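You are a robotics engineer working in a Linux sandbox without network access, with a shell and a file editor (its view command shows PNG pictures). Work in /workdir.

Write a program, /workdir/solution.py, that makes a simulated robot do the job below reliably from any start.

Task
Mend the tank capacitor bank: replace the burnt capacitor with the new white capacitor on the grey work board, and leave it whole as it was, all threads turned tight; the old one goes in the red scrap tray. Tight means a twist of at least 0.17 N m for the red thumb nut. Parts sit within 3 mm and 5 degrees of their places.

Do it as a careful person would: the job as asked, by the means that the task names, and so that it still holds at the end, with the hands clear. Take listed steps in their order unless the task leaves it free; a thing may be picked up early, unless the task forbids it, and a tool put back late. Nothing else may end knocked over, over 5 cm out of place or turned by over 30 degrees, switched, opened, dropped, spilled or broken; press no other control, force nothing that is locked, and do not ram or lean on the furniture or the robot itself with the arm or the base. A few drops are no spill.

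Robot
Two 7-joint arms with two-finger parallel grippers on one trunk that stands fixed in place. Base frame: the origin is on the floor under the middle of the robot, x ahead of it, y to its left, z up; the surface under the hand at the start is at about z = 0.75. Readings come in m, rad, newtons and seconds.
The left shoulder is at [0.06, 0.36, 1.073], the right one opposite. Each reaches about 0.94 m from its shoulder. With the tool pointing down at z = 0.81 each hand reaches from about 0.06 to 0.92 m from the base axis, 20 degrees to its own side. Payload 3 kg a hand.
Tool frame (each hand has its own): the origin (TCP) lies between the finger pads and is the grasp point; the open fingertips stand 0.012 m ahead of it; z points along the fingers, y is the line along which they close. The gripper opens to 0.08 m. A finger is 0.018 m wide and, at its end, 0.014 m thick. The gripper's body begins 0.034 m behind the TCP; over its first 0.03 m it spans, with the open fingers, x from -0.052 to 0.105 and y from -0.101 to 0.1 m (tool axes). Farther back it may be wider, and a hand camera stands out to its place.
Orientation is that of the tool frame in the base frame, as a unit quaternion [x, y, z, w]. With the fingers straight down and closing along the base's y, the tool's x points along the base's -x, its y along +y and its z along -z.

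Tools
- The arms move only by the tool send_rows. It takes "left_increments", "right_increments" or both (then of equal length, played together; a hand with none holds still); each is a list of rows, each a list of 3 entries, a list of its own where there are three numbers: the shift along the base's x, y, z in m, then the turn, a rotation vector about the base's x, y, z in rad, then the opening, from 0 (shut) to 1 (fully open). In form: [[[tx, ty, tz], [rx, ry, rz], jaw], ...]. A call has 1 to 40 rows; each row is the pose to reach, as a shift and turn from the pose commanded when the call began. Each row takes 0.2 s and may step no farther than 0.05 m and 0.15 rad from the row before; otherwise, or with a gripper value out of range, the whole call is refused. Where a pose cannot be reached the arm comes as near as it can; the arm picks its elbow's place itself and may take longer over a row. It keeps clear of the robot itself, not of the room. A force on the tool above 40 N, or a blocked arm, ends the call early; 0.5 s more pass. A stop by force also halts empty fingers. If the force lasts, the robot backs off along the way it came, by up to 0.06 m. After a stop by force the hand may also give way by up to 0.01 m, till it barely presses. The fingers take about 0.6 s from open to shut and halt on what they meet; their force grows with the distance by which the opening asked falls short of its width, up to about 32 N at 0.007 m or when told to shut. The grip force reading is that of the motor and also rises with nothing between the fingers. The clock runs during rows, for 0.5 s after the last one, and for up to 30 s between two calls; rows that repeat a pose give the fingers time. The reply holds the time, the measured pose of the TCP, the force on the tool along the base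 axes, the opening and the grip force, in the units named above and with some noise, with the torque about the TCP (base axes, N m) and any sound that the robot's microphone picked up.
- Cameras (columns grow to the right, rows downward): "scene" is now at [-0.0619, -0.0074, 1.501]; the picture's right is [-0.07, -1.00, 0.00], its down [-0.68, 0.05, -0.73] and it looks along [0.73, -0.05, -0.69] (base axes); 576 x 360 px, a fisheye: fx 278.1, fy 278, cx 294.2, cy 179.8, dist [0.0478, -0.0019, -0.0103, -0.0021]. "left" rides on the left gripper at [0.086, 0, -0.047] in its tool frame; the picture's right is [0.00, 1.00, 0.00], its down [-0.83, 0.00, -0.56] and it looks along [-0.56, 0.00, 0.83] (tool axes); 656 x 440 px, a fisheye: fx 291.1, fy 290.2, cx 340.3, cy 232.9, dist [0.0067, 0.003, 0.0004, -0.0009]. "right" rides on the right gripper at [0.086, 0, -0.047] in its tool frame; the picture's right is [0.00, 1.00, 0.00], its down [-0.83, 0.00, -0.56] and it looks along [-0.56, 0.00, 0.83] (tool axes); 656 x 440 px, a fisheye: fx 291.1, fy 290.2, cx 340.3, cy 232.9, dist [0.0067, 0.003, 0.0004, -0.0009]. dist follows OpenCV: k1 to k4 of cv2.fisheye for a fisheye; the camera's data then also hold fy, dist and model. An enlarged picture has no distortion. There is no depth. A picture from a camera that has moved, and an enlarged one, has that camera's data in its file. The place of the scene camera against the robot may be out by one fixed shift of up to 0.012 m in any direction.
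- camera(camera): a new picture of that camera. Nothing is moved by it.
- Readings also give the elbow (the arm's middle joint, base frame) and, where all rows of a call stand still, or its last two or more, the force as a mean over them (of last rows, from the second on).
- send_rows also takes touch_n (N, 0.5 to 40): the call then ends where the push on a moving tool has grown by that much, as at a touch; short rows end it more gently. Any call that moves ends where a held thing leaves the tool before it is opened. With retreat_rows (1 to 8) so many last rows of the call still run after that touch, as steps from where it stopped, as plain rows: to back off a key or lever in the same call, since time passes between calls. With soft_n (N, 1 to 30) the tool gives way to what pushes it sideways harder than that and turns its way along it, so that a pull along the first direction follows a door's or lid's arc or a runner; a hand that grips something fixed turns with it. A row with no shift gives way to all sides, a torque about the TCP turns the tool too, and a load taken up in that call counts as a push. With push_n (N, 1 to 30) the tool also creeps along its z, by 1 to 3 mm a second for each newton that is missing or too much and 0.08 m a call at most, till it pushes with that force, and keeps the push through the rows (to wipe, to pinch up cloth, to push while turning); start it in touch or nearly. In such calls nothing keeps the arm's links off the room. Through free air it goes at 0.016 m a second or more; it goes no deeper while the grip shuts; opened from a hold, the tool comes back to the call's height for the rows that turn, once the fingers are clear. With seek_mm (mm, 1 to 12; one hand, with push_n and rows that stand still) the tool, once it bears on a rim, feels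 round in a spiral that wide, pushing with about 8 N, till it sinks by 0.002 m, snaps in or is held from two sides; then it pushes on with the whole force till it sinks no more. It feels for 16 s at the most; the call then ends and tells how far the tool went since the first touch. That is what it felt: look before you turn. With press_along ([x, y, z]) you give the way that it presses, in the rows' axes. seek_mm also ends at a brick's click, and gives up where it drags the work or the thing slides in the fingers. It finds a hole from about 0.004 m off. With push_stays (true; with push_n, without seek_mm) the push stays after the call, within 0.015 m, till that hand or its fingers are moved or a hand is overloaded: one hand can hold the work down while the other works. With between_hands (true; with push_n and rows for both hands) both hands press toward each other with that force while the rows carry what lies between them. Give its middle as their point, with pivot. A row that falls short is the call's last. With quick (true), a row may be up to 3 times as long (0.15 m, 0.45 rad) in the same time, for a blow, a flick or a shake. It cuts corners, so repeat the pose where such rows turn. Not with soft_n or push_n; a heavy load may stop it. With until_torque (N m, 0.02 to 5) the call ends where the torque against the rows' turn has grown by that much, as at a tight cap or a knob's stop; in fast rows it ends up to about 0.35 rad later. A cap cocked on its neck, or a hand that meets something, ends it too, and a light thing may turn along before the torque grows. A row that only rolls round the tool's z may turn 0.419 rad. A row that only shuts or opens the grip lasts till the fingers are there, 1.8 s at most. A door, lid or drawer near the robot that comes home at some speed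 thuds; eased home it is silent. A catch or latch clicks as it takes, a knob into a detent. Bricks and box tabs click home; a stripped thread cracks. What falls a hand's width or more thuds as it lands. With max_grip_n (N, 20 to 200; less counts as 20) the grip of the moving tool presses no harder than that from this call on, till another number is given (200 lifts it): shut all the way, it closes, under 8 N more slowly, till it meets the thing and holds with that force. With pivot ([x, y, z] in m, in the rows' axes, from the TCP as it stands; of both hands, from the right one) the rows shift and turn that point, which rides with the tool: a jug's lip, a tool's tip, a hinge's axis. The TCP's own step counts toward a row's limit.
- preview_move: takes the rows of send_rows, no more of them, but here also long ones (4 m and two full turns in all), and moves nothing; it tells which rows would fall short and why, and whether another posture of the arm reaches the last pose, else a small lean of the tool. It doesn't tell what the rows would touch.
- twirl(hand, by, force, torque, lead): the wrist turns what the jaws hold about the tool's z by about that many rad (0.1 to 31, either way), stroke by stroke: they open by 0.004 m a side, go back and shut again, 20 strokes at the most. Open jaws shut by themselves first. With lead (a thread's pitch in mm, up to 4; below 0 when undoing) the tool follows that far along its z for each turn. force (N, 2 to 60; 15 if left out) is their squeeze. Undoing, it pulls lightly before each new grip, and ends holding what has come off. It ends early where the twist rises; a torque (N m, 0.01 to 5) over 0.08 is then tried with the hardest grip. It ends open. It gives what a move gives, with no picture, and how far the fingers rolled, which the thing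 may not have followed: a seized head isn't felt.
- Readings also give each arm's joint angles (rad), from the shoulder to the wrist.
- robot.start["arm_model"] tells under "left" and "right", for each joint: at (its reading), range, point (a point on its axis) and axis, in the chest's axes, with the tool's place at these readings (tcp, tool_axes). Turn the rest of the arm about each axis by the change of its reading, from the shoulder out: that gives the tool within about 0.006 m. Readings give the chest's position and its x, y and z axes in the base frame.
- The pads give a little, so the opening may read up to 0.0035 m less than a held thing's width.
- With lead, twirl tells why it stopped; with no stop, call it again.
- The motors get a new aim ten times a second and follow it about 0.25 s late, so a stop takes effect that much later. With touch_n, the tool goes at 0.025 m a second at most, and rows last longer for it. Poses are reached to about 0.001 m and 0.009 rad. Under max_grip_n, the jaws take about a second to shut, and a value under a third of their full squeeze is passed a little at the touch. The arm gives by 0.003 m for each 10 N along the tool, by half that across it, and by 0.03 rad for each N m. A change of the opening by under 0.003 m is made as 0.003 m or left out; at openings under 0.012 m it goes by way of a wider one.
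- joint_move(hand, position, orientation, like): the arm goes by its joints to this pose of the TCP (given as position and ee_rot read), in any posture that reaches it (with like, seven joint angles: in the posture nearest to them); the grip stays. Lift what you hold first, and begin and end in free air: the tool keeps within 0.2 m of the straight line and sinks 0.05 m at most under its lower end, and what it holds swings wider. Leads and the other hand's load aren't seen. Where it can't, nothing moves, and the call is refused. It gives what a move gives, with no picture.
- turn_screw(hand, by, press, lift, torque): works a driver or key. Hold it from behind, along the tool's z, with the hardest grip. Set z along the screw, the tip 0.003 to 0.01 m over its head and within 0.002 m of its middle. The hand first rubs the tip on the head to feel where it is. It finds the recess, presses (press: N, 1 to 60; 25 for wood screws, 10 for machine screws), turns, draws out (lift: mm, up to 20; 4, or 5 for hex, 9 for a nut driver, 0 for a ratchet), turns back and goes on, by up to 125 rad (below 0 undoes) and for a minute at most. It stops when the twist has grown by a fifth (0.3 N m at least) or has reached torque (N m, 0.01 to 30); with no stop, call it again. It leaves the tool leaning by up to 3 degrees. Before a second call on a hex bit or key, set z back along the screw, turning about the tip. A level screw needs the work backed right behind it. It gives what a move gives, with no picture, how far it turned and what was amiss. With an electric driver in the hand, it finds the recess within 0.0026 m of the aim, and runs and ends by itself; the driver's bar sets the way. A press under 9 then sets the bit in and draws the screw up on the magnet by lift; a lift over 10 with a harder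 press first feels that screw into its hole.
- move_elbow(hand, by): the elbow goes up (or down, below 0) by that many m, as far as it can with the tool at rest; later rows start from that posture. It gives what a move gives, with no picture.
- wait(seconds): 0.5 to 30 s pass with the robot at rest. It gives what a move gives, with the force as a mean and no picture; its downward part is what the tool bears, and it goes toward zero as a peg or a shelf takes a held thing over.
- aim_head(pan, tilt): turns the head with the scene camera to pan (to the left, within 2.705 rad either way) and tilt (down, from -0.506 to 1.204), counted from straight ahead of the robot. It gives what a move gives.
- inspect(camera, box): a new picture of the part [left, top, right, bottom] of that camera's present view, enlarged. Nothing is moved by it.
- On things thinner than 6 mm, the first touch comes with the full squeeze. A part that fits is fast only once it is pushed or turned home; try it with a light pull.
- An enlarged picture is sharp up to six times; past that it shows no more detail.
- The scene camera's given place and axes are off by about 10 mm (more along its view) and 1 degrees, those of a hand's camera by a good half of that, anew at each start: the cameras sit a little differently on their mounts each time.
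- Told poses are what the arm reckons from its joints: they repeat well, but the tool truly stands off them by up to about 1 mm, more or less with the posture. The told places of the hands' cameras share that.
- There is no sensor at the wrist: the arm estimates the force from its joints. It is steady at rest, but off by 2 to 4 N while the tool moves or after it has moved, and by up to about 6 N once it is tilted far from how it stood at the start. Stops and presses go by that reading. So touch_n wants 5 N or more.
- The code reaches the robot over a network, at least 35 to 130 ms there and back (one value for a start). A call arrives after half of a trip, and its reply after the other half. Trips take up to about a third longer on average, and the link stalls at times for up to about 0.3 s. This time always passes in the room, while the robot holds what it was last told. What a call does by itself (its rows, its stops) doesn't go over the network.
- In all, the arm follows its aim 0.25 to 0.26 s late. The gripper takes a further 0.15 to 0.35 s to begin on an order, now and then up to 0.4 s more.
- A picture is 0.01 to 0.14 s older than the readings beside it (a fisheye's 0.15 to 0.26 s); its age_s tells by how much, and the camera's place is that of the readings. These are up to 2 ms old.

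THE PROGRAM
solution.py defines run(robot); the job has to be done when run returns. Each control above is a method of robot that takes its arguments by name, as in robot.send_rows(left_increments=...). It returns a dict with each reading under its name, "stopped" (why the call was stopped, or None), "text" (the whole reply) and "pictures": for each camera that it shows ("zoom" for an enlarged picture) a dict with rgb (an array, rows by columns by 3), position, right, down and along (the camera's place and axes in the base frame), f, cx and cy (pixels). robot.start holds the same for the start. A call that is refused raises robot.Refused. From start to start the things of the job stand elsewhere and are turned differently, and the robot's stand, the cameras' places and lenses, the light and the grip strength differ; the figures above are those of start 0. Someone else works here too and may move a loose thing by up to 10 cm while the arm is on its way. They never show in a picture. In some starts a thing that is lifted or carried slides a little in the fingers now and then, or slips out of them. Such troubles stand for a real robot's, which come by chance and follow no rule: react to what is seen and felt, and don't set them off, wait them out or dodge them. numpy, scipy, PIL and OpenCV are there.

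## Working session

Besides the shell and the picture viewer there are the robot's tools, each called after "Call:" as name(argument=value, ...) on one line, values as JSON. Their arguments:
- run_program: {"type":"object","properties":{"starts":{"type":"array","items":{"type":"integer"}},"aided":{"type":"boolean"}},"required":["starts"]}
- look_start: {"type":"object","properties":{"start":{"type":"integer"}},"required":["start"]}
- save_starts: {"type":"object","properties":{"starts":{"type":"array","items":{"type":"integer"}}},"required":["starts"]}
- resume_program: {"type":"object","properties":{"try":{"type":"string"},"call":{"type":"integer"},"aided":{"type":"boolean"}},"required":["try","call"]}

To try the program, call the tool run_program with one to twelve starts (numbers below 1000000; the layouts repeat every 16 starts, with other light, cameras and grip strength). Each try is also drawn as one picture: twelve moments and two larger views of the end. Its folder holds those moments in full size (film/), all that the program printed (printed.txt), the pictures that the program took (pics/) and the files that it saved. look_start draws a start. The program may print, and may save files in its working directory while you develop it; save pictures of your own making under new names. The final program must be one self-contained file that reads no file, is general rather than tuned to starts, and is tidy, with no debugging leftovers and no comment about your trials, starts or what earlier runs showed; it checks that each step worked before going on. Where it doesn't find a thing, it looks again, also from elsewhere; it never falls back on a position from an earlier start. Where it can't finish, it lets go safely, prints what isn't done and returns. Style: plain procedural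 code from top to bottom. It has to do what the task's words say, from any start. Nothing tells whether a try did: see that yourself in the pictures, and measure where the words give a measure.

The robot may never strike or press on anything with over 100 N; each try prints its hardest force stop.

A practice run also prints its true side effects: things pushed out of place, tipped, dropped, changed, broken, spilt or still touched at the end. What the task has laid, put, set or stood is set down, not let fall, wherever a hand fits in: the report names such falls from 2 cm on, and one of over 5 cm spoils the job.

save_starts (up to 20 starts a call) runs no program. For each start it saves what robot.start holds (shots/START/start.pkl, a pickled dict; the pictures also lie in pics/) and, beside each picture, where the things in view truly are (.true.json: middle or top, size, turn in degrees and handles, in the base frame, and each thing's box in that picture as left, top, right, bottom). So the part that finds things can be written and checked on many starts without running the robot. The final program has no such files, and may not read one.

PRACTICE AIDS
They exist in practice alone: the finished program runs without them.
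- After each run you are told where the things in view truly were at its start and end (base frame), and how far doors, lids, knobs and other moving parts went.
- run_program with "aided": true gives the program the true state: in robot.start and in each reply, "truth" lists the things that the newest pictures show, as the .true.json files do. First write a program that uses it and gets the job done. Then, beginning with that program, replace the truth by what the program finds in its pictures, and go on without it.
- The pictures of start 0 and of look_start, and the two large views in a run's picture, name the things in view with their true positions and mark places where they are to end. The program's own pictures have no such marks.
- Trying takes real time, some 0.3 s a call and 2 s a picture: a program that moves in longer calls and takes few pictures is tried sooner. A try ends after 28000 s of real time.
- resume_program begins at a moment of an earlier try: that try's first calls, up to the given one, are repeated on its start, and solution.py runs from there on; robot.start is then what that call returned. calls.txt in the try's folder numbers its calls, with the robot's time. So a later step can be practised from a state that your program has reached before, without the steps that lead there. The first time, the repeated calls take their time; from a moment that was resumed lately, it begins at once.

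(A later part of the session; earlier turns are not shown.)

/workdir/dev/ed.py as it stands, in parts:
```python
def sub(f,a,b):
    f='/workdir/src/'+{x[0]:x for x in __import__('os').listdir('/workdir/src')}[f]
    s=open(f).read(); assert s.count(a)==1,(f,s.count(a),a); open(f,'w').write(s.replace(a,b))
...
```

```bash
cd /workdir && ls && wc -l src/*.py && awk 'length>110 {print FILENAME": "FNR": "length}' src/*.py && sed -n 225,300p src/f_handle.py
```

```text
__pycache__
build.py
dev
m.png
m1.png
m2.png
pics
pure.py
runs
shots
solution.py
src
start0
summ.py
  308 src/a_model.py
  255 src/b_see.py
  157 src/c_move.py
  180 src/d_plan.py
  168 src/e_track.py
  281 src/f_handle.py
  168 src/g_run.py
 1517 total
src/f_handle.py: 244: 112
    for _ in range(4):
        world["opening"] = NUT["width"] + FINGER_ROOM
        grasp = aim(plan_turn, nut, 1, 0.04)
        height = height_on_stud(nut, world["picture"])
        if height is not None:
            nut["place"] = (nut["place"][0], float(np.clip(height, NUT_SEAT, NUT_START)))
            nut["pose"] = seat_pose(nut["place"])
        strokes = int((nut["place"][1] - NUT_SEAT - 0.0005) / (WRIST_SWEEP * LEAD_PER_RAD))
        if strokes <= 0:
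            return
        surround(nut, at_height(grasp, plan_turn(nut, 1)[2, 3]))
        for _ in range(strokes):
            stroke(nut, -WRIST_SWEEP)
            swing_back(nut, 1)
        rise_clear()
    raise Unfinished(f"the {nut['name']} does not run down its thread")


def twist_home():
    """Twists the nut up to the torque, and gives how far the fingers rolled till then; inf if it never came."""
    reply = world["reading"] = world["robot"].twirl(
        hand="left", by=4.5, force=60, torque=NUT_TORQUE, lead=THREAD_PITCH * 1000)
    rolled = re.search(r"fingers rolled: (\S+)", reply["text"])
    return abs(float(rolled[1])) if rolled and "stopped:" in reply["text"] else np.inf


def tighten(nut):
    """Turns the nut until it no longer gives under the twist asked for."""
    world["opening"] = NUT["width"] + FINGER_ROOM
    surround(nut, aim(plan_turn, nut, 0.3, 0.04))
    rolled = np.inf
    for _ in range(8):
        stroke(nut, -SHORT_STROKE)
        swing_back(nut, 0.3)
        before, rolled = rolled, twist_home()
        # On a tight nut the fingers roll hardly at all, or a little each time where the pads slip.
        if rolled < 0.15 or max(before, rolled) < 0.55:
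            rise_clear()
            return
        swing_back(nut, 0.3)
    rise_clear()
    raise Unfinished(f"the {nut['name']} does not get tight")


def persist(step, nut):
    """Repeats a step on a nut for as long as it goes astray."""
    for _ in range(4):
        try:
            step(nut)
            return
        except Astray as trouble:
            recover(nut, trouble)
            if not is_seat(nut["place"]):
                transfer(nut, nut["seat"])
    raise Unfinished(f"the {nut['name']} cannot be turned")
```

```bash
cd /workdir && cat build.py && cat dev/many.sh && ls dev && ls runs 2>/dev/null | tail -20
```

```text
import sys,glob
src=''.join(open(f).read().rstrip('\n')+'\n\n\n' for f in sorted(glob.glob('/workdir/src/[a-z]_*.py'))).rstrip('\n')+'\n'
open('/workdir/pure.py','w').write(src)
if len(sys.argv)>1:
    tail=''.join('\n\n'+open(f).read() for f in sys.argv[1:] if f!='pure')
    open('/workdir/solution.py','w').write(src+tail)
print(len(src.split('\n')),'lines')
#!/bin/bash
# usage: many.sh tag < lines of mock args
export OMP_NUM_THREADS=1 OPENBLAS_NUM_THREADS=1 TR=${TR:-1}; mkdir -p /tmp/m/$1; cp /workdir/pure.py /tmp/m/$1/sol.py; export SOL=/tmp/m/$1/sol.py
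xargs -P2 -I{} bash -c "python3 /workdir/dev/mock.py {} > '/tmp/m/$1/{}.txt' 2>&1"
an.py
cal.pkl
calls.py
dropper.py
e1.py
e2.py
e3.py
e4.py
e5.py
e6.py
e7.py
e8.py
e9.py
ed.py
jn.py
lg.py
lg2.py
lg3.py
lib.py
many.sh
mock.py
mock0.py
mont.py
ortho.py
pv.py
rec.py
resume.py
show.py
snap.py
snapall.sh
t1.py
t10.py
t2.py
t20.py
t21.py
t22.py
t23.py
t24.py
t3.py
t30.py
t31.py
t32.py
t33.py
t34.py
t35.py
t36.py
t37.py
t38.py
t39.py
t4.py
t40.py
t41.py
t42.py
t43.py
t44.py
t45.py
t46.py
t47.py
t48.py
t5.py
t50.py
t51.py
t52.py
t53.py
t54.py
t55.py
t56.py
t57.py
t58.py
t59.py
t6.py
t60.py
t61.py
t62.py
t63.py
t64.py
t65.py
t66.py
t67.py
t68.py
t69.py
t7.py
t70.py
t8.py
t9.py
t_cal.py
t_over.py
t_shape.py
tail_replay.py
tracer.py
tv.py
tv_cal.py
v0.py
v012.py
v013.py
v016.py
v017.py
v018.py
v019.py
v021.py
v022.py
vw.py
021_start13
021_start14
021_start15
021_start4
021_start5
021_start6
021_start7
021_start9
022_start56
022_start57
022_start58
022_start59
022_start60
022_start61
022_start62
022_start63
022_start64
022_start65
022_start66
022_start67
```

```bash
cd /workdir && python3 - <<'E'
exec(open('/workdir/dev/ed.py').read())
sub('f','"""Twists the nut up to the torque, and gives how far the fingers rolled till then; inf if it never came."""','"""Twists the nut up to the torque and gives how far the fingers rolled; inf if the torque never came."""')
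E
python3 build.py pure && cat src/a_model.py src/b_see.py
```

```text
1518 lines
"""Replaces the burnt capacitor of the tank capacitor bank, working with the left arm.

Every part is modelled as a few convex solids. Their outlines are fitted to the hand camera's
pictures, and grips, resting places and paths are planned on a height map of that model.
Poses are 4 x 4 matrices in the base frame. The bank and the board have x along their length,
y toward the robot and z = 0 on top of the board.
"""
import re
from functools import lru_cache
from itertools import chain, product

import cv2
import numpy as np
from numpy.linalg import inv, norm
from scipy.spatial.transform import Rotation

UP = np.array([0.0, 0.0, 1.0])
FINGERS_DOWN = np.diag([-1.0, 1.0, -1.0])
LEFT_SHOULDER = np.array([0.06, 0.36, 1.073])
RIGHT_HAND_REST = np.array([0.42, -0.36, 1.10])
ARM_LENGTH = 0.717         # from the shoulder to the wrist
WRIST_SWEEP = 5.4          # how far the wrist can roll, rad
TURNS_OF_THE_WRIST = np.array(sorted(range(-12, 12), key=abs)) * np.pi / 12
FULL_OPENING = 0.08
FINGERTIP = 0.012          # how far the fingertips stand ahead of the tool's origin
FINGER_ROOM = 0.012        # how much wider than a part the fingers open
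MARGIN = 0.0012            # least room between the hand and anything else
ROOMS = {7: 0.0, 4: 0.1, 2: 0.3, 0: 0.5}   # millimetres to spare sideways, and what so few cost a plan
TABLE_HEIGHT = 0.75
MAP_CORNER = np.array([0.0, -0.8])
MAP_CELLS = (1600, 1400)   # rows along y and columns along x, a millimetre each

BOARD_THICKNESS = 0.006
STUDS = (-0.084, 0.084)
CUPS = (-0.054, -0.018, 0.018, 0.054)
CAPACITOR_SEAT, BAR_SEAT, SLEEVE_SEAT, GUARD_SEAT, NUT_SEAT = 0.014, 0.060, 0.063, 0.081, 0.0848
NUT_START = NUT_SEAT + 0.006   # where a nut rests on the beginning of the thread
THREAD_PITCH = 0.001
LEAD_PER_RAD = THREAD_PITCH / (2 * np.pi)
SHORT_STROKE = 1.3         # enough to take a snug nut to the twist at which the pads slip, rad
NUT_PRESS = 0.0012         # how far the hand presses a nut down while turning it on
NUT_TORQUE = 0.23          # with a margin over the 0.17 N m asked for
OPEN_GROUND = (-0.19, 0.138)   # in the board's frame: where a toppled part is easiest to grip anew
STEEP = 0.45               # a hand that has to lean more than this cannot feel a part onto its seat
WORK_AREA = ((-0.35, -0.115), (0.35, 0.21))   # in the board's frame: where things are searched for
OVERSHOOT = 0.008          # how far below its expected rest a part is felt for
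SEAT_OFFSETS = ((0, 0), (-0.0014, 0), (0.0014, 0), (0, 0.0012), (0, -0.0012), (-0.0028, 0), (0.0028, 0))

# For each colour: its hue and the span round it in degrees, and the saturations where it begins and is full.
HUES = {"red": (0, 10, 0.25, 0.4), "yellow": (51, 12, 0.35, 0.5), "blue": (-132, 28, 0.14, 0.26),
        "brown": (14, 22, 0.12, 0.25), "tan": (37, 7, 0.22, 0.3)}
FAINT, SEEN, SURE = 0.35, 0.5, 0.7   # shares of an outline found in a picture
# How far a fit may be expected to shift and turn its subject: x, y, z in m, then about x, y, z in rad.
ON_SURFACE = (0.01, 0.01, 0, 0, 0, 0.2)
ANYHOW = (0.01, 0.01, 0.01, 0.3, 0.3, 0.3)
IN_FINGERS = (0, 0, 0.005, 0, 0, 0)
ALONG_STUD = (0.0002, 0.0002, 0.01, 0, 0, 0)
CAMERA_PLAY = (0.0006, 0.0006, 0.0012, 0.0012, 0.0012, 0.0012)

world = {}


class Unfinished(Exception):
    """The job cannot go on."""


class Astray(Exception):
    """The part being handled is not where the model has it."""


# ---------------------------------------------------------------- geometry

def pose(position=(0, 0, 0), turn=(0, 0, 0)):
    result = np.eye(4)
    result[:3, :3] = Rotation.from_rotvec(turn).as_matrix()
    result[:3, 3] = position
    return result


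def carry(frame, points):
    return np.asarray(points) @ frame[:3, :3].T + frame[:3, 3]


def nudged(frame, shift=(0, 0, 0), turn=(0, 0, 0)):
    """The pose shifted along the base axes and turned about its own origin."""
    result = pose(frame[:3, 3] + shift, turn)
    result[:3, :3] = result[:3, :3] @ frame[:3, :3]
    return result


def at_height(frame, height):
    return nudged(frame, UP * (height - frame[2, 3]))


def turn_between(start, goal):
    return Rotation.from_matrix(goal[:3, :3] @ start[:3, :3].T).as_rotvec()


def distance(first, second):
    return norm(first[:3, 3] - second[:3, 3])


def sideways(kind, first, second):
    """How far any point of a thing of this kind moves sideways between two poses."""
    return norm((carry(first, kind["bulk"]) - carry(second, kind["bulk"]))[:, :2], axis=1).max()


def yaw_of(frame):
    return np.arctan2(frame[1, 0], frame[0, 0])


def lean_of(frame):
    return np.arccos(np.clip(frame[2, 2], -1, 1))


def slant_of(grip):
    """How far the hand leans when the part that it holds in this grip is upright."""
    return np.pi - lean_of(grip)


def wrap(angle):
    return (angle + np.pi) % (2 * np.pi) - np.pi


def unit(vectors):
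    return vectors / np.maximum(norm(vectors, axis=-1, keepdims=True), 1e-12)


def ramp(value, zero, one):
    return np.clip((value - zero) / (one - zero), 0, 1)


# ---------------------------------------------------------------- the parts

def prism(plan, low, high, colour=None, hollow=False):
    """An upright convex solid: its planes, points along its edges and points that fill it."""
    bottom, top = (np.c_[plan, np.full(len(plan), height)] for height in (low, high))
    sides = unit(np.cross(np.roll(top, -1, 0) - top, UP))
    points, ways, faces = [], [], []
    for i, side in enumerate(sides):
        j = (i + 1) % len(sides)
        for start, end, other in ((top[i], top[j], UP), (bottom[i], bottom[j], -UP),
                                  (bottom[i], top[i], sides[i - 1])):
            count = int(np.clip(np.ceil(norm(end - start) / 0.003), 1, 50))
            points += [start + (end - start) * (k + 0.5) / count for k in range(count)]
            ways += [unit(end - start)] * count
            faces += [(side, other)] * count
    normals = np.vstack([sides, UP, -UP])
    offsets = np.r_[(sides * top).sum(1), high, -low]
    spans = [np.linspace(a, b, int((b - a) / 0.005) + 2)
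             for a, b in zip(np.min(plan, 0), np.max(plan, 0))]
    grid = np.stack(np.meshgrid(*spans, np.linspace(low, high, 3)), -1).reshape(-1, 3)
    corners = np.vstack([bottom, top])
    bulk = np.vstack([corners, grid[(grid @ normals.T < offsets + 1e-6).all(1)]])
    return dict(points=np.array(points), ways=np.array(ways), faces=np.array(faces), bulk=bulk,
                normals=normals, offsets=offsets, corners=corners, colour=colour, hollow=hollow)


def disc(diameter, low, high, colour=None, x=0.0):
    angles = np.arange(24) * np.pi / 12
    radius = 0.503 * diameter
    return prism(np.c_[x + radius * np.cos(angles), radius * np.sin(angles)], low, high, colour)


def block(xs, ys, low, high, **looks):
    (left, right), (near, far) = sorted(xs), sorted(ys)
    return prism([(left, near), (right, near), (right, far), (left, far)], low, high, **looks)


def slab(length, width, low, high, **looks):
    return block((-length / 2, length / 2), (-width / 2, width / 2), low, high, **looks)


def skin(lows, highs, step):
    """Points all over a box but for its face of least z."""
    spans = [np.linspace(low, high, int((high - low) / step) + 2) for low, high in zip(lows, highs)]
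    grid = np.stack(np.meshgrid(*spans), -1).reshape(-1, 3)
    return grid[(grid == highs).any(1) | (grid == lows)[:, :2].any(1)]


def shape(*solids, slop=0.0012, topples=(), **handling):
    """A kind of thing. Its first solid is the one by whose colour it is searched for.

    slop is how far its true outline may lie off the model, and topples lists the turns about its x
    at which it may lie after a fall. A part that is handled has the width and the top of its grip,
    a place in the board's frame to be parked near, and its form.
    """
    filled = [solid for solid in solids if not solid["hollow"]]
    return dict(handling, slop=slop, topples=topples, filled=filled,
                marks=[solid for solid in solids if solid["colour"]],
                bulk=np.vstack([solid["bulk"] for solid in filled]),
                normals=np.vstack([solid["normals"] for solid in filled]),
                offsets=np.concatenate([solid["offsets"] for solid in filled]),
                firsts=np.cumsum([0] + [len(solid["offsets"]) for solid in filled[:-1]]))


NUT = shape(disc(0.0244, 0.0038, 0.013, "red"), disc(0.016, 0, 0.0038),
            width=0.0244, top=0.013, parking=(0.096, 0.08), form="round", topples=(np.pi, np.pi / 2))
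SLEEVE = shape(disc(0.018, 0, 0.018, "blue"),
               width=0.018, top=0.018, parking=(0.032, 0.08), form="round", topples=(np.pi / 2,))
CAPACITOR = shape(disc(0.026, 0.0435, 0.046, "blue"), disc(0.0255, 0.0025, 0.0435, "any"),
                  disc(0.026, 0, 0.0025, "blue"), disc(0.0045, 0.046, 0.053, "any"),
                  width=0.026, top=0.046, parking=(0.12, 0.08), form="round", topples=(np.pi / 2, 0.8))
BURNT = shape(disc(0.026, 0, 0.046, "scorched"), disc(0.0045, 0.046, 0.053, "any"),
              width=0.026, top=0.046, parking=(0.12, 0.08), form="round", topples=(np.pi / 2, 0.8))
BAR = shape(slab(0.02, 0.02, 0.003, 0.017, colour="red"), slab(0.19, 0.02, 0, 0.003, colour="any"),
            width=0.02, top=0.017, parking=(0.0, 0.12), form="strip", topples=(np.pi / 2, -np.pi / 2))
GUARD = shape(slab(0.196, 0.034, 0, 0.004, colour="yellow"), slab(0.05, 0.012, 0.004, 0.019),
              width=0.05, top=0.019, parking=(0.0, 0.157), form="strip", topples=(2.16, -2.16))
BASE = shape(slab(0.196, 0.08, 0.0132, 0.0136, colour="brown"), slab(0.196, 0.08, 0, 0.0132),
             *[disc(0.006, 0.0136, 0.099, x=x) for x in STUDS],
             *[disc(0.033, 0.0136, 0.020, x=x) for x in CUPS], form="strip")
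TRAY = shape(slab(0.098, 0.098, 0, 0.028, colour="red", hollow=True), slab(0.098, 0.098, 0, 0.004),
             *[block((x, 0.9 * x), (-0.049, 0.049), 0, 0.028) for x in (-0.049, 0.049)],
             *[block((-0.049, 0.049), (y, 0.9 * y), 0, 0.028) for y in (-0.049, 0.049)],
             slop=0.003, form="box")
# The board comes with its two rails and with the room taken by the leaflet that leans behind it.
BOARD = shape(slab(0.64, 0.2, -BOARD_THICKNESS, 0, colour="grey"),
              *[block((x - 0.006, x + 0.006), (-0.078, 0.053), 0, 0.01) for x in (0.16, 0.26)],
              *[block((-0.36, 0.11), (-0.115 - y, -0.124 - y), 0, 0.012 + 1.97 * y)
                for y in np.arange(15) * 0.009], slop=0.003)
# In the tool's frame: the gripper's body, the camera's bracket, the camera, the box opposite, the wrist.
HAND_BODY = np.vstack([skin((-0.027, -0.104, -0.10), (0.027, 0.104, -0.034), 0.006),
                       skin((0.027, -0.017, -0.10), (0.113, 0.017, -0.054), 0.006),
                       skin((0.081, -0.017, -0.054), (0.106, 0.017, -0.042), 0.006),
                       skin((-0.055, -0.019, -0.10), (-0.027, 0.019, -0.042), 0.006),
                       skin((-0.09, -0.09, -0.2), (0.09, 0.09, -0.10), 0.02)])


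@lru_cache(maxsize=None)
def fingers(millimetres):
    half = millimetres / 2000
    return shape(*[block((-side, side), (sign * (half + inner), sign * (half + outer)), low, high)
                   for sign in (1, -1)
                   for side, inner, outer, low, high in ((0.009, 0, 0.0145, -0.010, 0.012),
                                                         (0.011, 0.004, 0.036, -0.034, -0.010))])


def add_thing(name, kind, place="loose"):
    """Enters a thing in the model. Its place is a seat (x, z) on the bank, or a word; known is
    the pose in which the hand left it or a close look found it."""
    thing = dict(name=name, shape=kind, place=place, seat=place, pose=None, known=None,
                 seen=False, toppled=False)
    world["things"].append(thing)
    return thing


def is_seat(place):
    return isinstance(place, tuple)


def seat_pose(seat):
    return world["base"]["pose"] @ pose((seat[0], 0, seat[1]))


def seated():
    return [thing for thing in world["things"] if is_seat(thing["place"])]


def set_bank(base_pose):
    world["base"]["pose"] = base_pose
    for thing in seated():
        thing["pose"] = seat_pose(thing["place"])


def others(*things):
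    """All things of known pose but the given ones."""
    names = [thing["name"] for thing in things if thing]
    return [thing for thing in world["things"]
            if thing["pose"] is not None and thing["name"] not in names]


def depth_in(points, thing):
    """How deep the deepest of these points lies inside the thing; below 0 if they keep clear of it."""
    kind = thing["shape"]
    outside = carry(inv(thing["pose"]), points) @ kind["normals"].T - kind["offsets"]
    return -np.maximum.reduceat(outside, kind["firsts"], axis=1).min()


def is_free(points, things):
    """Whether these points could be those of a part: none deep in the table or in one of the things."""
    return max(world["table"] - points[:, 2].min(), *[depth_in(points, thing) for thing in things]) < 0.004


def relief(things):
    """A height map of the table with these things on it, each a little wider than it is."""
    heights = np.full(MAP_CELLS, world["table"], np.float32)
    solids = [carry(thing["pose"], solid["corners"])
              for thing in things for solid in thing["shape"]["filled"]]
    for corners in sorted(solids, key=lambda corners: corners[:, 2].max()):
        cells = np.rint((corners[:, :2] - MAP_CORNER) * 1000).astype(np.int32)
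        cv2.fillConvexPoly(heights, cv2.convexHull(cells), float(corners[:, 2].max()))
    return widened(heights, 1)


def widened(heights, millimetres):
    return cv2.dilate(heights, cv2.getStructuringElement(cv2.MORPH_ELLIPSE, (2 * millimetres + 1,) * 2))


def floor_under(points, heights):
    cells = np.rint((points[..., :2] - MAP_CORNER) * 1000).astype(int)
    return heights[cells[..., 1].clip(0, MAP_CELLS[0] - 1), cells[..., 0].clip(0, MAP_CELLS[1] - 1)]


def clearance(points, heights):
    return (points[:, 2] - floor_under(points, heights)).min()


# ---------------------------------------------------------------- seeing

def prepared(picture, hand=None):
    """A picture with balanced colours; one of the left hand's has that hand's pose with it."""
    picture = dict(picture, hand=hand, image=(picture["rgb"] * world["gain"]).astype(np.float32))
    correct_camera(picture)
    return picture


def correct_camera(picture):
    """Sets the camera's place and axes, allowing for how it really sits on the hand."""
    turn = picture["hand"]["pose"][:3, :3] if picture["hand"] else np.zeros((3, 3))
    told = np.array([picture["right"], picture["down"], picture["along"]]).T
    picture["eye"] = picture["position"] + turn @ world["mount"][:3]
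    picture["axes"] = Rotation.from_rotvec(turn @ world["mount"][3:]).as_matrix() @ told


def take_picture():
    opening = round(world["reading"]["left_opening"] * 1000)
    picture = world["robot"].camera(camera="left")["pictures"]["left"]
    return prepared(picture, dict(pose=tool(), shape=fingers(opening)))


def project(picture, points):
    """The pixels at which the fisheye lens shows these points."""
    x, y, z = np.moveaxis((points - picture["eye"]) @ picture["axes"], -1, 0)
    radius = np.maximum(np.hypot(x, y), 1e-9)
    angle = np.arctan2(radius, z)
    scale = angle * np.polyval([*picture["dist"][::-1], 1], angle ** 2) / radius
    return np.stack([picture["cx"] + picture["f"] * x * scale,
                     picture["cy"] + picture["fy"] * y * scale], -1).astype(np.float32)


def sample(picture, image, points):
    return cv2.remap(image, project(picture, points), None, cv2.INTER_LINEAR)


def in_view(picture, points):
    """Which points lie within the picture, within the lens's circle and clear of the gripper's body."""
    rows, columns = picture["image"].shape[:2]
    pixels = project(picture, points)
    rays = unit(points - picture["eye"])
    inside = (pixels > 4).all(-1) & (pixels < (columns - 5, rows - 5)).all(-1)
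    inside &= rays @ picture["axes"][:, 2] > np.cos(1.08)
    if picture["hand"]:
        inside &= rays @ picture["hand"]["pose"][:3, 2] > np.cos(1.22)
    return inside


def unhidden(picture, points, things):
    """Which points are in view with none of these things, and no finger, in front of them."""
    free = in_view(picture, points)
    nearly_there = 1 - 0.003 / norm(points - picture["eye"], axis=1, keepdims=True)
    for thing in things + ([picture["hand"]] if picture["hand"] else []):
        kind, frame = thing["shape"], inv(thing["pose"])
        eye = carry(frame, picture["eye"])
        slopes = (carry(frame, points) - eye) @ kind["normals"].T + 1e-12
        crossings = (kind["offsets"] - kind["normals"] @ eye) / slopes
        enter = np.maximum.reduceat(np.where(slopes < 0, crossings, 0), kind["firsts"], axis=1)
        leave = np.minimum.reduceat(np.where(slopes > 0, crossings, 1), kind["firsts"], axis=1)
        free &= ~(enter < np.minimum(leave, nearly_there)).any(1)
    return free


def likeness(rgb, colour):
    """How much these rows of balanced pixels look like the named colour, from 0 to 1."""
    red, green, blue = np.moveaxis(rgb, -1, 0)
    level = rgb.max(-1)
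    saturation = (level - rgb.min(-1)) / (level + 0.03)
    if colour == "grey":
        return ramp(saturation, 0.2, 0.1) * ramp(level, 0.2, 0.3)
    if colour == "scorched":
        # Soot is less neutral than a shadow on the board, and paler than one on wood unless lit by red.
        soot = ramp(level, 0.32, 0.24) * ramp(saturation - 0.5 * level, -0.045, 0.025)
        lit_red = cv2.dilate(likeness(rgb, "red") * ramp(level, 0.3, 0.4), np.ones((1, 61), np.uint8))
        lit_red *= ramp(red - 2.5 * green, 0.05, 0.0)
        soot *= np.maximum(ramp(saturation, 0.47, 0.37), lit_red)
        return np.maximum(soot, likeness(rgb, "tan") * ramp(saturation, 0.68, 0.58))
    if colour == "blue":
        # The glossy caps turn pale where they mirror a lamp.
        saturation = saturation * (1 + 1.7 * ramp(level, 0.47, 0.57))
    hue = np.degrees(np.arctan2(1.732 * (green - blue), 2 * red - green - blue))
    middle, span, pale, full = HUES[colour]
    return ramp(np.abs(hue - middle), span + 5, span - 2) * ramp(saturation, pale, full)


def outline(solid, frame, eye):
    """Points on a solid's silhouette as seen from the eye, with the outward direction at each."""
    sights = solid["points"] - carry(inv(frame), eye)
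    facing = (solid["faces"] * sights[:, None]).sum(-1) < 0
    rim = facing[:, 0] != facing[:, 1]
    outward = unit(np.cross(solid["ways"][rim], sights[rim]))
    outward *= np.sign((outward * solid["faces"][rim].sum(1)).sum(1, keepdims=True))
    return carry(frame, solid["points"][rim]), outward @ frame[:3, :3].T


def edge_offsets(picture, points, outward, colour, reach):
    """How far outward of each point the colour ends in the picture; NaN where no edge is in reach."""
    blur = 4
    step = norm(points - picture["eye"], axis=1) / picture["f"] / 2
    count = int(reach / np.median(step)) + blur + 2
    offsets = np.arange(-count, count + 1) * step[:, None]
    rgb = sample(picture, picture["image"], points[:, None] + outward[:, None] * offsets[..., None])
    offsets = offsets[:, blur:-blur]
    tint = rgb if colour in ("any", "scorched") else rgb - rgb.mean(-1, keepdims=True)
    score = np.sqrt(norm(tint[:, :-2 * blur] - tint[:, 2 * blur:], axis=-1))
    score *= 1 - 0.5 * (offsets / offsets[:, -1:]) ** 2
    if colour == "any":
        score *= 0.5
    else:
        like = likeness(rgb, colour)
        score *= like[:, :-2 * blur] * (1.15 - like[:, 2 * blur:])
    each, best = np.arange(len(points)), score.argmax(1)
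    across = tint[each[:, None], best[:, None] + np.arange(2 * blur + 1)]
    jump = across[:, :1] - across[:, -1:]
    inner = ((across - across[:, -1:]) * jump).sum(-1) / np.maximum((jump ** 2).sum(-1), 1e-9)
    found = offsets[each, best] + (inner.clip(0, 1).sum(1) - 0.5 - blur) * step
    weakest = 0.09 if colour == "brown" else 0.15
    return np.where(score[each, best] > weakest, found, np.nan)


def edge_equations(group, pictures, reach, about):
    """Relates the edges found to small moves of the group and of the camera on the hand.

    Also gives the share of the visible outline that lies on an edge, or None if little shows.
    """
    rows, shares = [np.zeros((0, 13))], []
    centre, axes, things = about[:3, 3], about[:3, :3], others(*group) + group
    for picture, thing in product(pictures, group):
        matches = []
        for solid in thing["shape"]["marks"]:
            points, outward = outline(solid, thing["pose"], picture["eye"])
            free = unhidden(picture, points + 0.0007 * outward, things)
            if free.sum() <= len(free) / 4:
                if matches:
                    continue
                break
            points, outward = points[free], outward[free]
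            found = edge_offsets(picture, points, outward, solid["colour"], reach)
            rays, turn = points - picture["eye"], picture["hand"]["pose"][:3, :3]
            matches.append(np.mean(np.abs(found) < thing["shape"]["slop"] + 0.002 * norm(rays, axis=1)))
            row = np.c_[outward @ axes, np.cross(points - centre, outward) @ axes,
                        -outward @ turn, -np.cross(rays, outward) @ turn, found]
            rows.append(row[np.isfinite(found)] * (0.5 if solid["colour"] == "any" else 1))
        if matches:
            shares.append(matches[0] * (0.6 + 0.4 * np.mean(matches[1:] or matches)))
    rows = np.vstack(rows)
    return rows[:, :12], rows[:, 12], np.mean(shares) if shares else None


def fit(group, pictures, freedom, reach=0.004, about=None, camera_play=np.zeros(6)):
    """Moves a rigid group of things until its outlines lie on the edges in the pictures.

    freedom holds the expected shifts and turns, along the base axes or those of the frame about;
    with camera_play the camera's seat on the hand is tuned as well. Returns the first thing's pose
    and the share of the outline that was found, which is None if the group is out of sight.
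    """
    if about is None:
        middle = group[0]["shape"]["marks"][0]["corners"].mean(0)
        about = pose(carry(group[0]["pose"], middle))
    stiffness = (0.0003 / np.maximum(np.r_[freedom, camera_play], 1e-8)) ** 2
    moved = np.r_[np.zeros(6), world["mount"] * (np.array(camera_play) > 0)]
    finest = 1.25 * group[0]["shape"]["slop"]
    spans = np.geomspace(reach, finest, 2 + int(2 * np.log2(max(reach / finest, 1))))
    for span in [*spans, finest]:
        rows, offsets, share = edge_equations(group, pictures, span, about)
        change = np.zeros(12)
        for _ in range(5):
            weighted = rows.T / (1 + ((offsets - rows @ change) / (span / 4)) ** 2)
            change = np.linalg.solve(weighted @ rows + np.diag(stiffness),
                                     weighted @ offsets - stiffness * moved)
        moved += change
        motion = about @ pose(change[:3], change[3:6]) @ inv(about)
        about = nudged(about, about[:3, :3] @ change[:3])
        group = [dict(thing, pose=motion @ thing["pose"]) for thing in group]
        if np.any(camera_play):
            world["mount"] = moved[6:].copy()
            for picture in pictures:
                correct_camera(picture)
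    return group[0]["pose"], share


def is_seen(share):
    return share is not None and share >= SEEN


def patches(picture, thing, height):
    """Patches of the thing's colour that no other thing explains, taken to lie this far above
    whatever is beneath them. Each is its middle, its length and its direction."""
    mark, known, cell = thing["shape"]["marks"][0], others(thing), 0.002
    mask = cv2.GaussianBlur(likeness(picture["image"], mark["colour"]), (0, 0), 1.0)
    for other in known:
        for solid in other["shape"]["marks"]:
            corners = carry(other["pose"], solid["corners"])
            if solid["colour"] == mark["colour"] and in_view(picture, corners).any():
                hull = cv2.convexHull(np.rint(project(picture, corners)).astype(np.int32))
                cv2.fillConvexPoly(mask, hull, 0)
                cv2.polylines(mask, [hull], True, 0, 5)
    xs, ys = np.meshgrid(np.arange(0.3, 1.1, cell), np.arange(-0.5, 0.6, cell))
    ground = np.dstack([xs, ys])
    points = np.dstack([ground, floor_under(ground, relief(known)) + height])
    shown = (sample(picture, mask, points) > 0.5) & in_view(picture, points)
    if world["board"]["pose"] is not None:
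        on_board = carry(inv(world["board"]["pose"]), points)[..., :2]
        shown &= ((on_board > WORK_AREA[0]) & (on_board < WORK_AREA[1])).all(-1)
    thickness, width, length = sorted(np.ptp(mark["corners"], axis=0))
    shown = cv2.morphologyEx(shown.astype(np.uint8), cv2.MORPH_CLOSE, np.ones((3, 3), np.uint8))
    if thickness > 0.024:
        # So bulky a thing can spare the narrow fringes that shadows add to its patch.
        shown = cv2.morphologyEx(shown, cv2.MORPH_OPEN, np.ones((5, 5), np.uint8))
    count, labels, sizes, _ = cv2.connectedComponentsWithStats(shown)
    misfit = np.abs(np.log(sizes[:, cv2.CC_STAT_AREA] * cell ** 2 / (width * length)))
    found = []
    for label in sorted(range(1, count), key=misfit.__getitem__):
        patch = points[labels == label]
        middle = np.r_[patch[:, :2].mean(0), np.median(patch[:, 2])]
        if misfit[label] > 2.3 or len(found) == 6:
            break
        if unhidden(picture, middle[None], known)[0]:
            way = np.linalg.eigh(np.cov(patch[:, :2].T))[1][:, 1]
            found.append((middle, np.ptp(patch[:, :2] @ way), np.arctan2(way[1], way[0])))
    return found


def likely_poses(picture, thing, leans):
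    """Poses in which the thing, leaning in one of these ways, would account for a patch of its colour."""
    kind = thing["shape"]
    middle = kind["marks"][0]["corners"].mean(0)
    yaw = 0 if thing["pose"] is None else yaw_of(thing["pose"])
    for lean in leans:
        leaning = pose(turn=(lean, 0, 0))
        height = carry(leaning, middle)[2] - carry(leaning, kind["bulk"])[:, 2].min()
        spins = {"strip": sorted(np.arange(-15, 16) * 0.1, key=abs), "box": np.arange(6) * np.pi / 12,
                 "round": np.arange(12) * np.pi / 6 if 0 < lean < np.pi else [0]}[kind["form"]]
        for (centre, _, _), spin in product(patches(picture, thing, height), spins):
            turned = nudged(leaning, turn=UP * (yaw + spin))
            yield nudged(turned, centre - carry(turned, middle))


def search(thing, pictures, within=np.inf, fallen=False, freedom=ON_SURFACE):
    """The pose within this distance of the thing's last that explains the pictures best, and its share."""
    kind, best, best_share = thing["shape"], None, 0.0
    leans = (0, *kind["topples"]) if fallen else (0,)
    for guess in chain(*[likely_poses(picture, thing, leans) for picture in pictures]):
        if thing["pose"] is None or distance(guess, thing["pose"]) < within:
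            found, share = fit([dict(thing, pose=guess)], pictures, freedom, reach=0.009)
            bulk = carry(found, kind["bulk"])
            share = (share or 0) * np.sqrt(max(in_view(picture, bulk).mean() for picture in pictures))
            if share > best_share and is_free(bulk, others(thing)):
                best, best_share = found, share
            if best_share > 0.9 and not fallen:
                break
    return best, best_share
```

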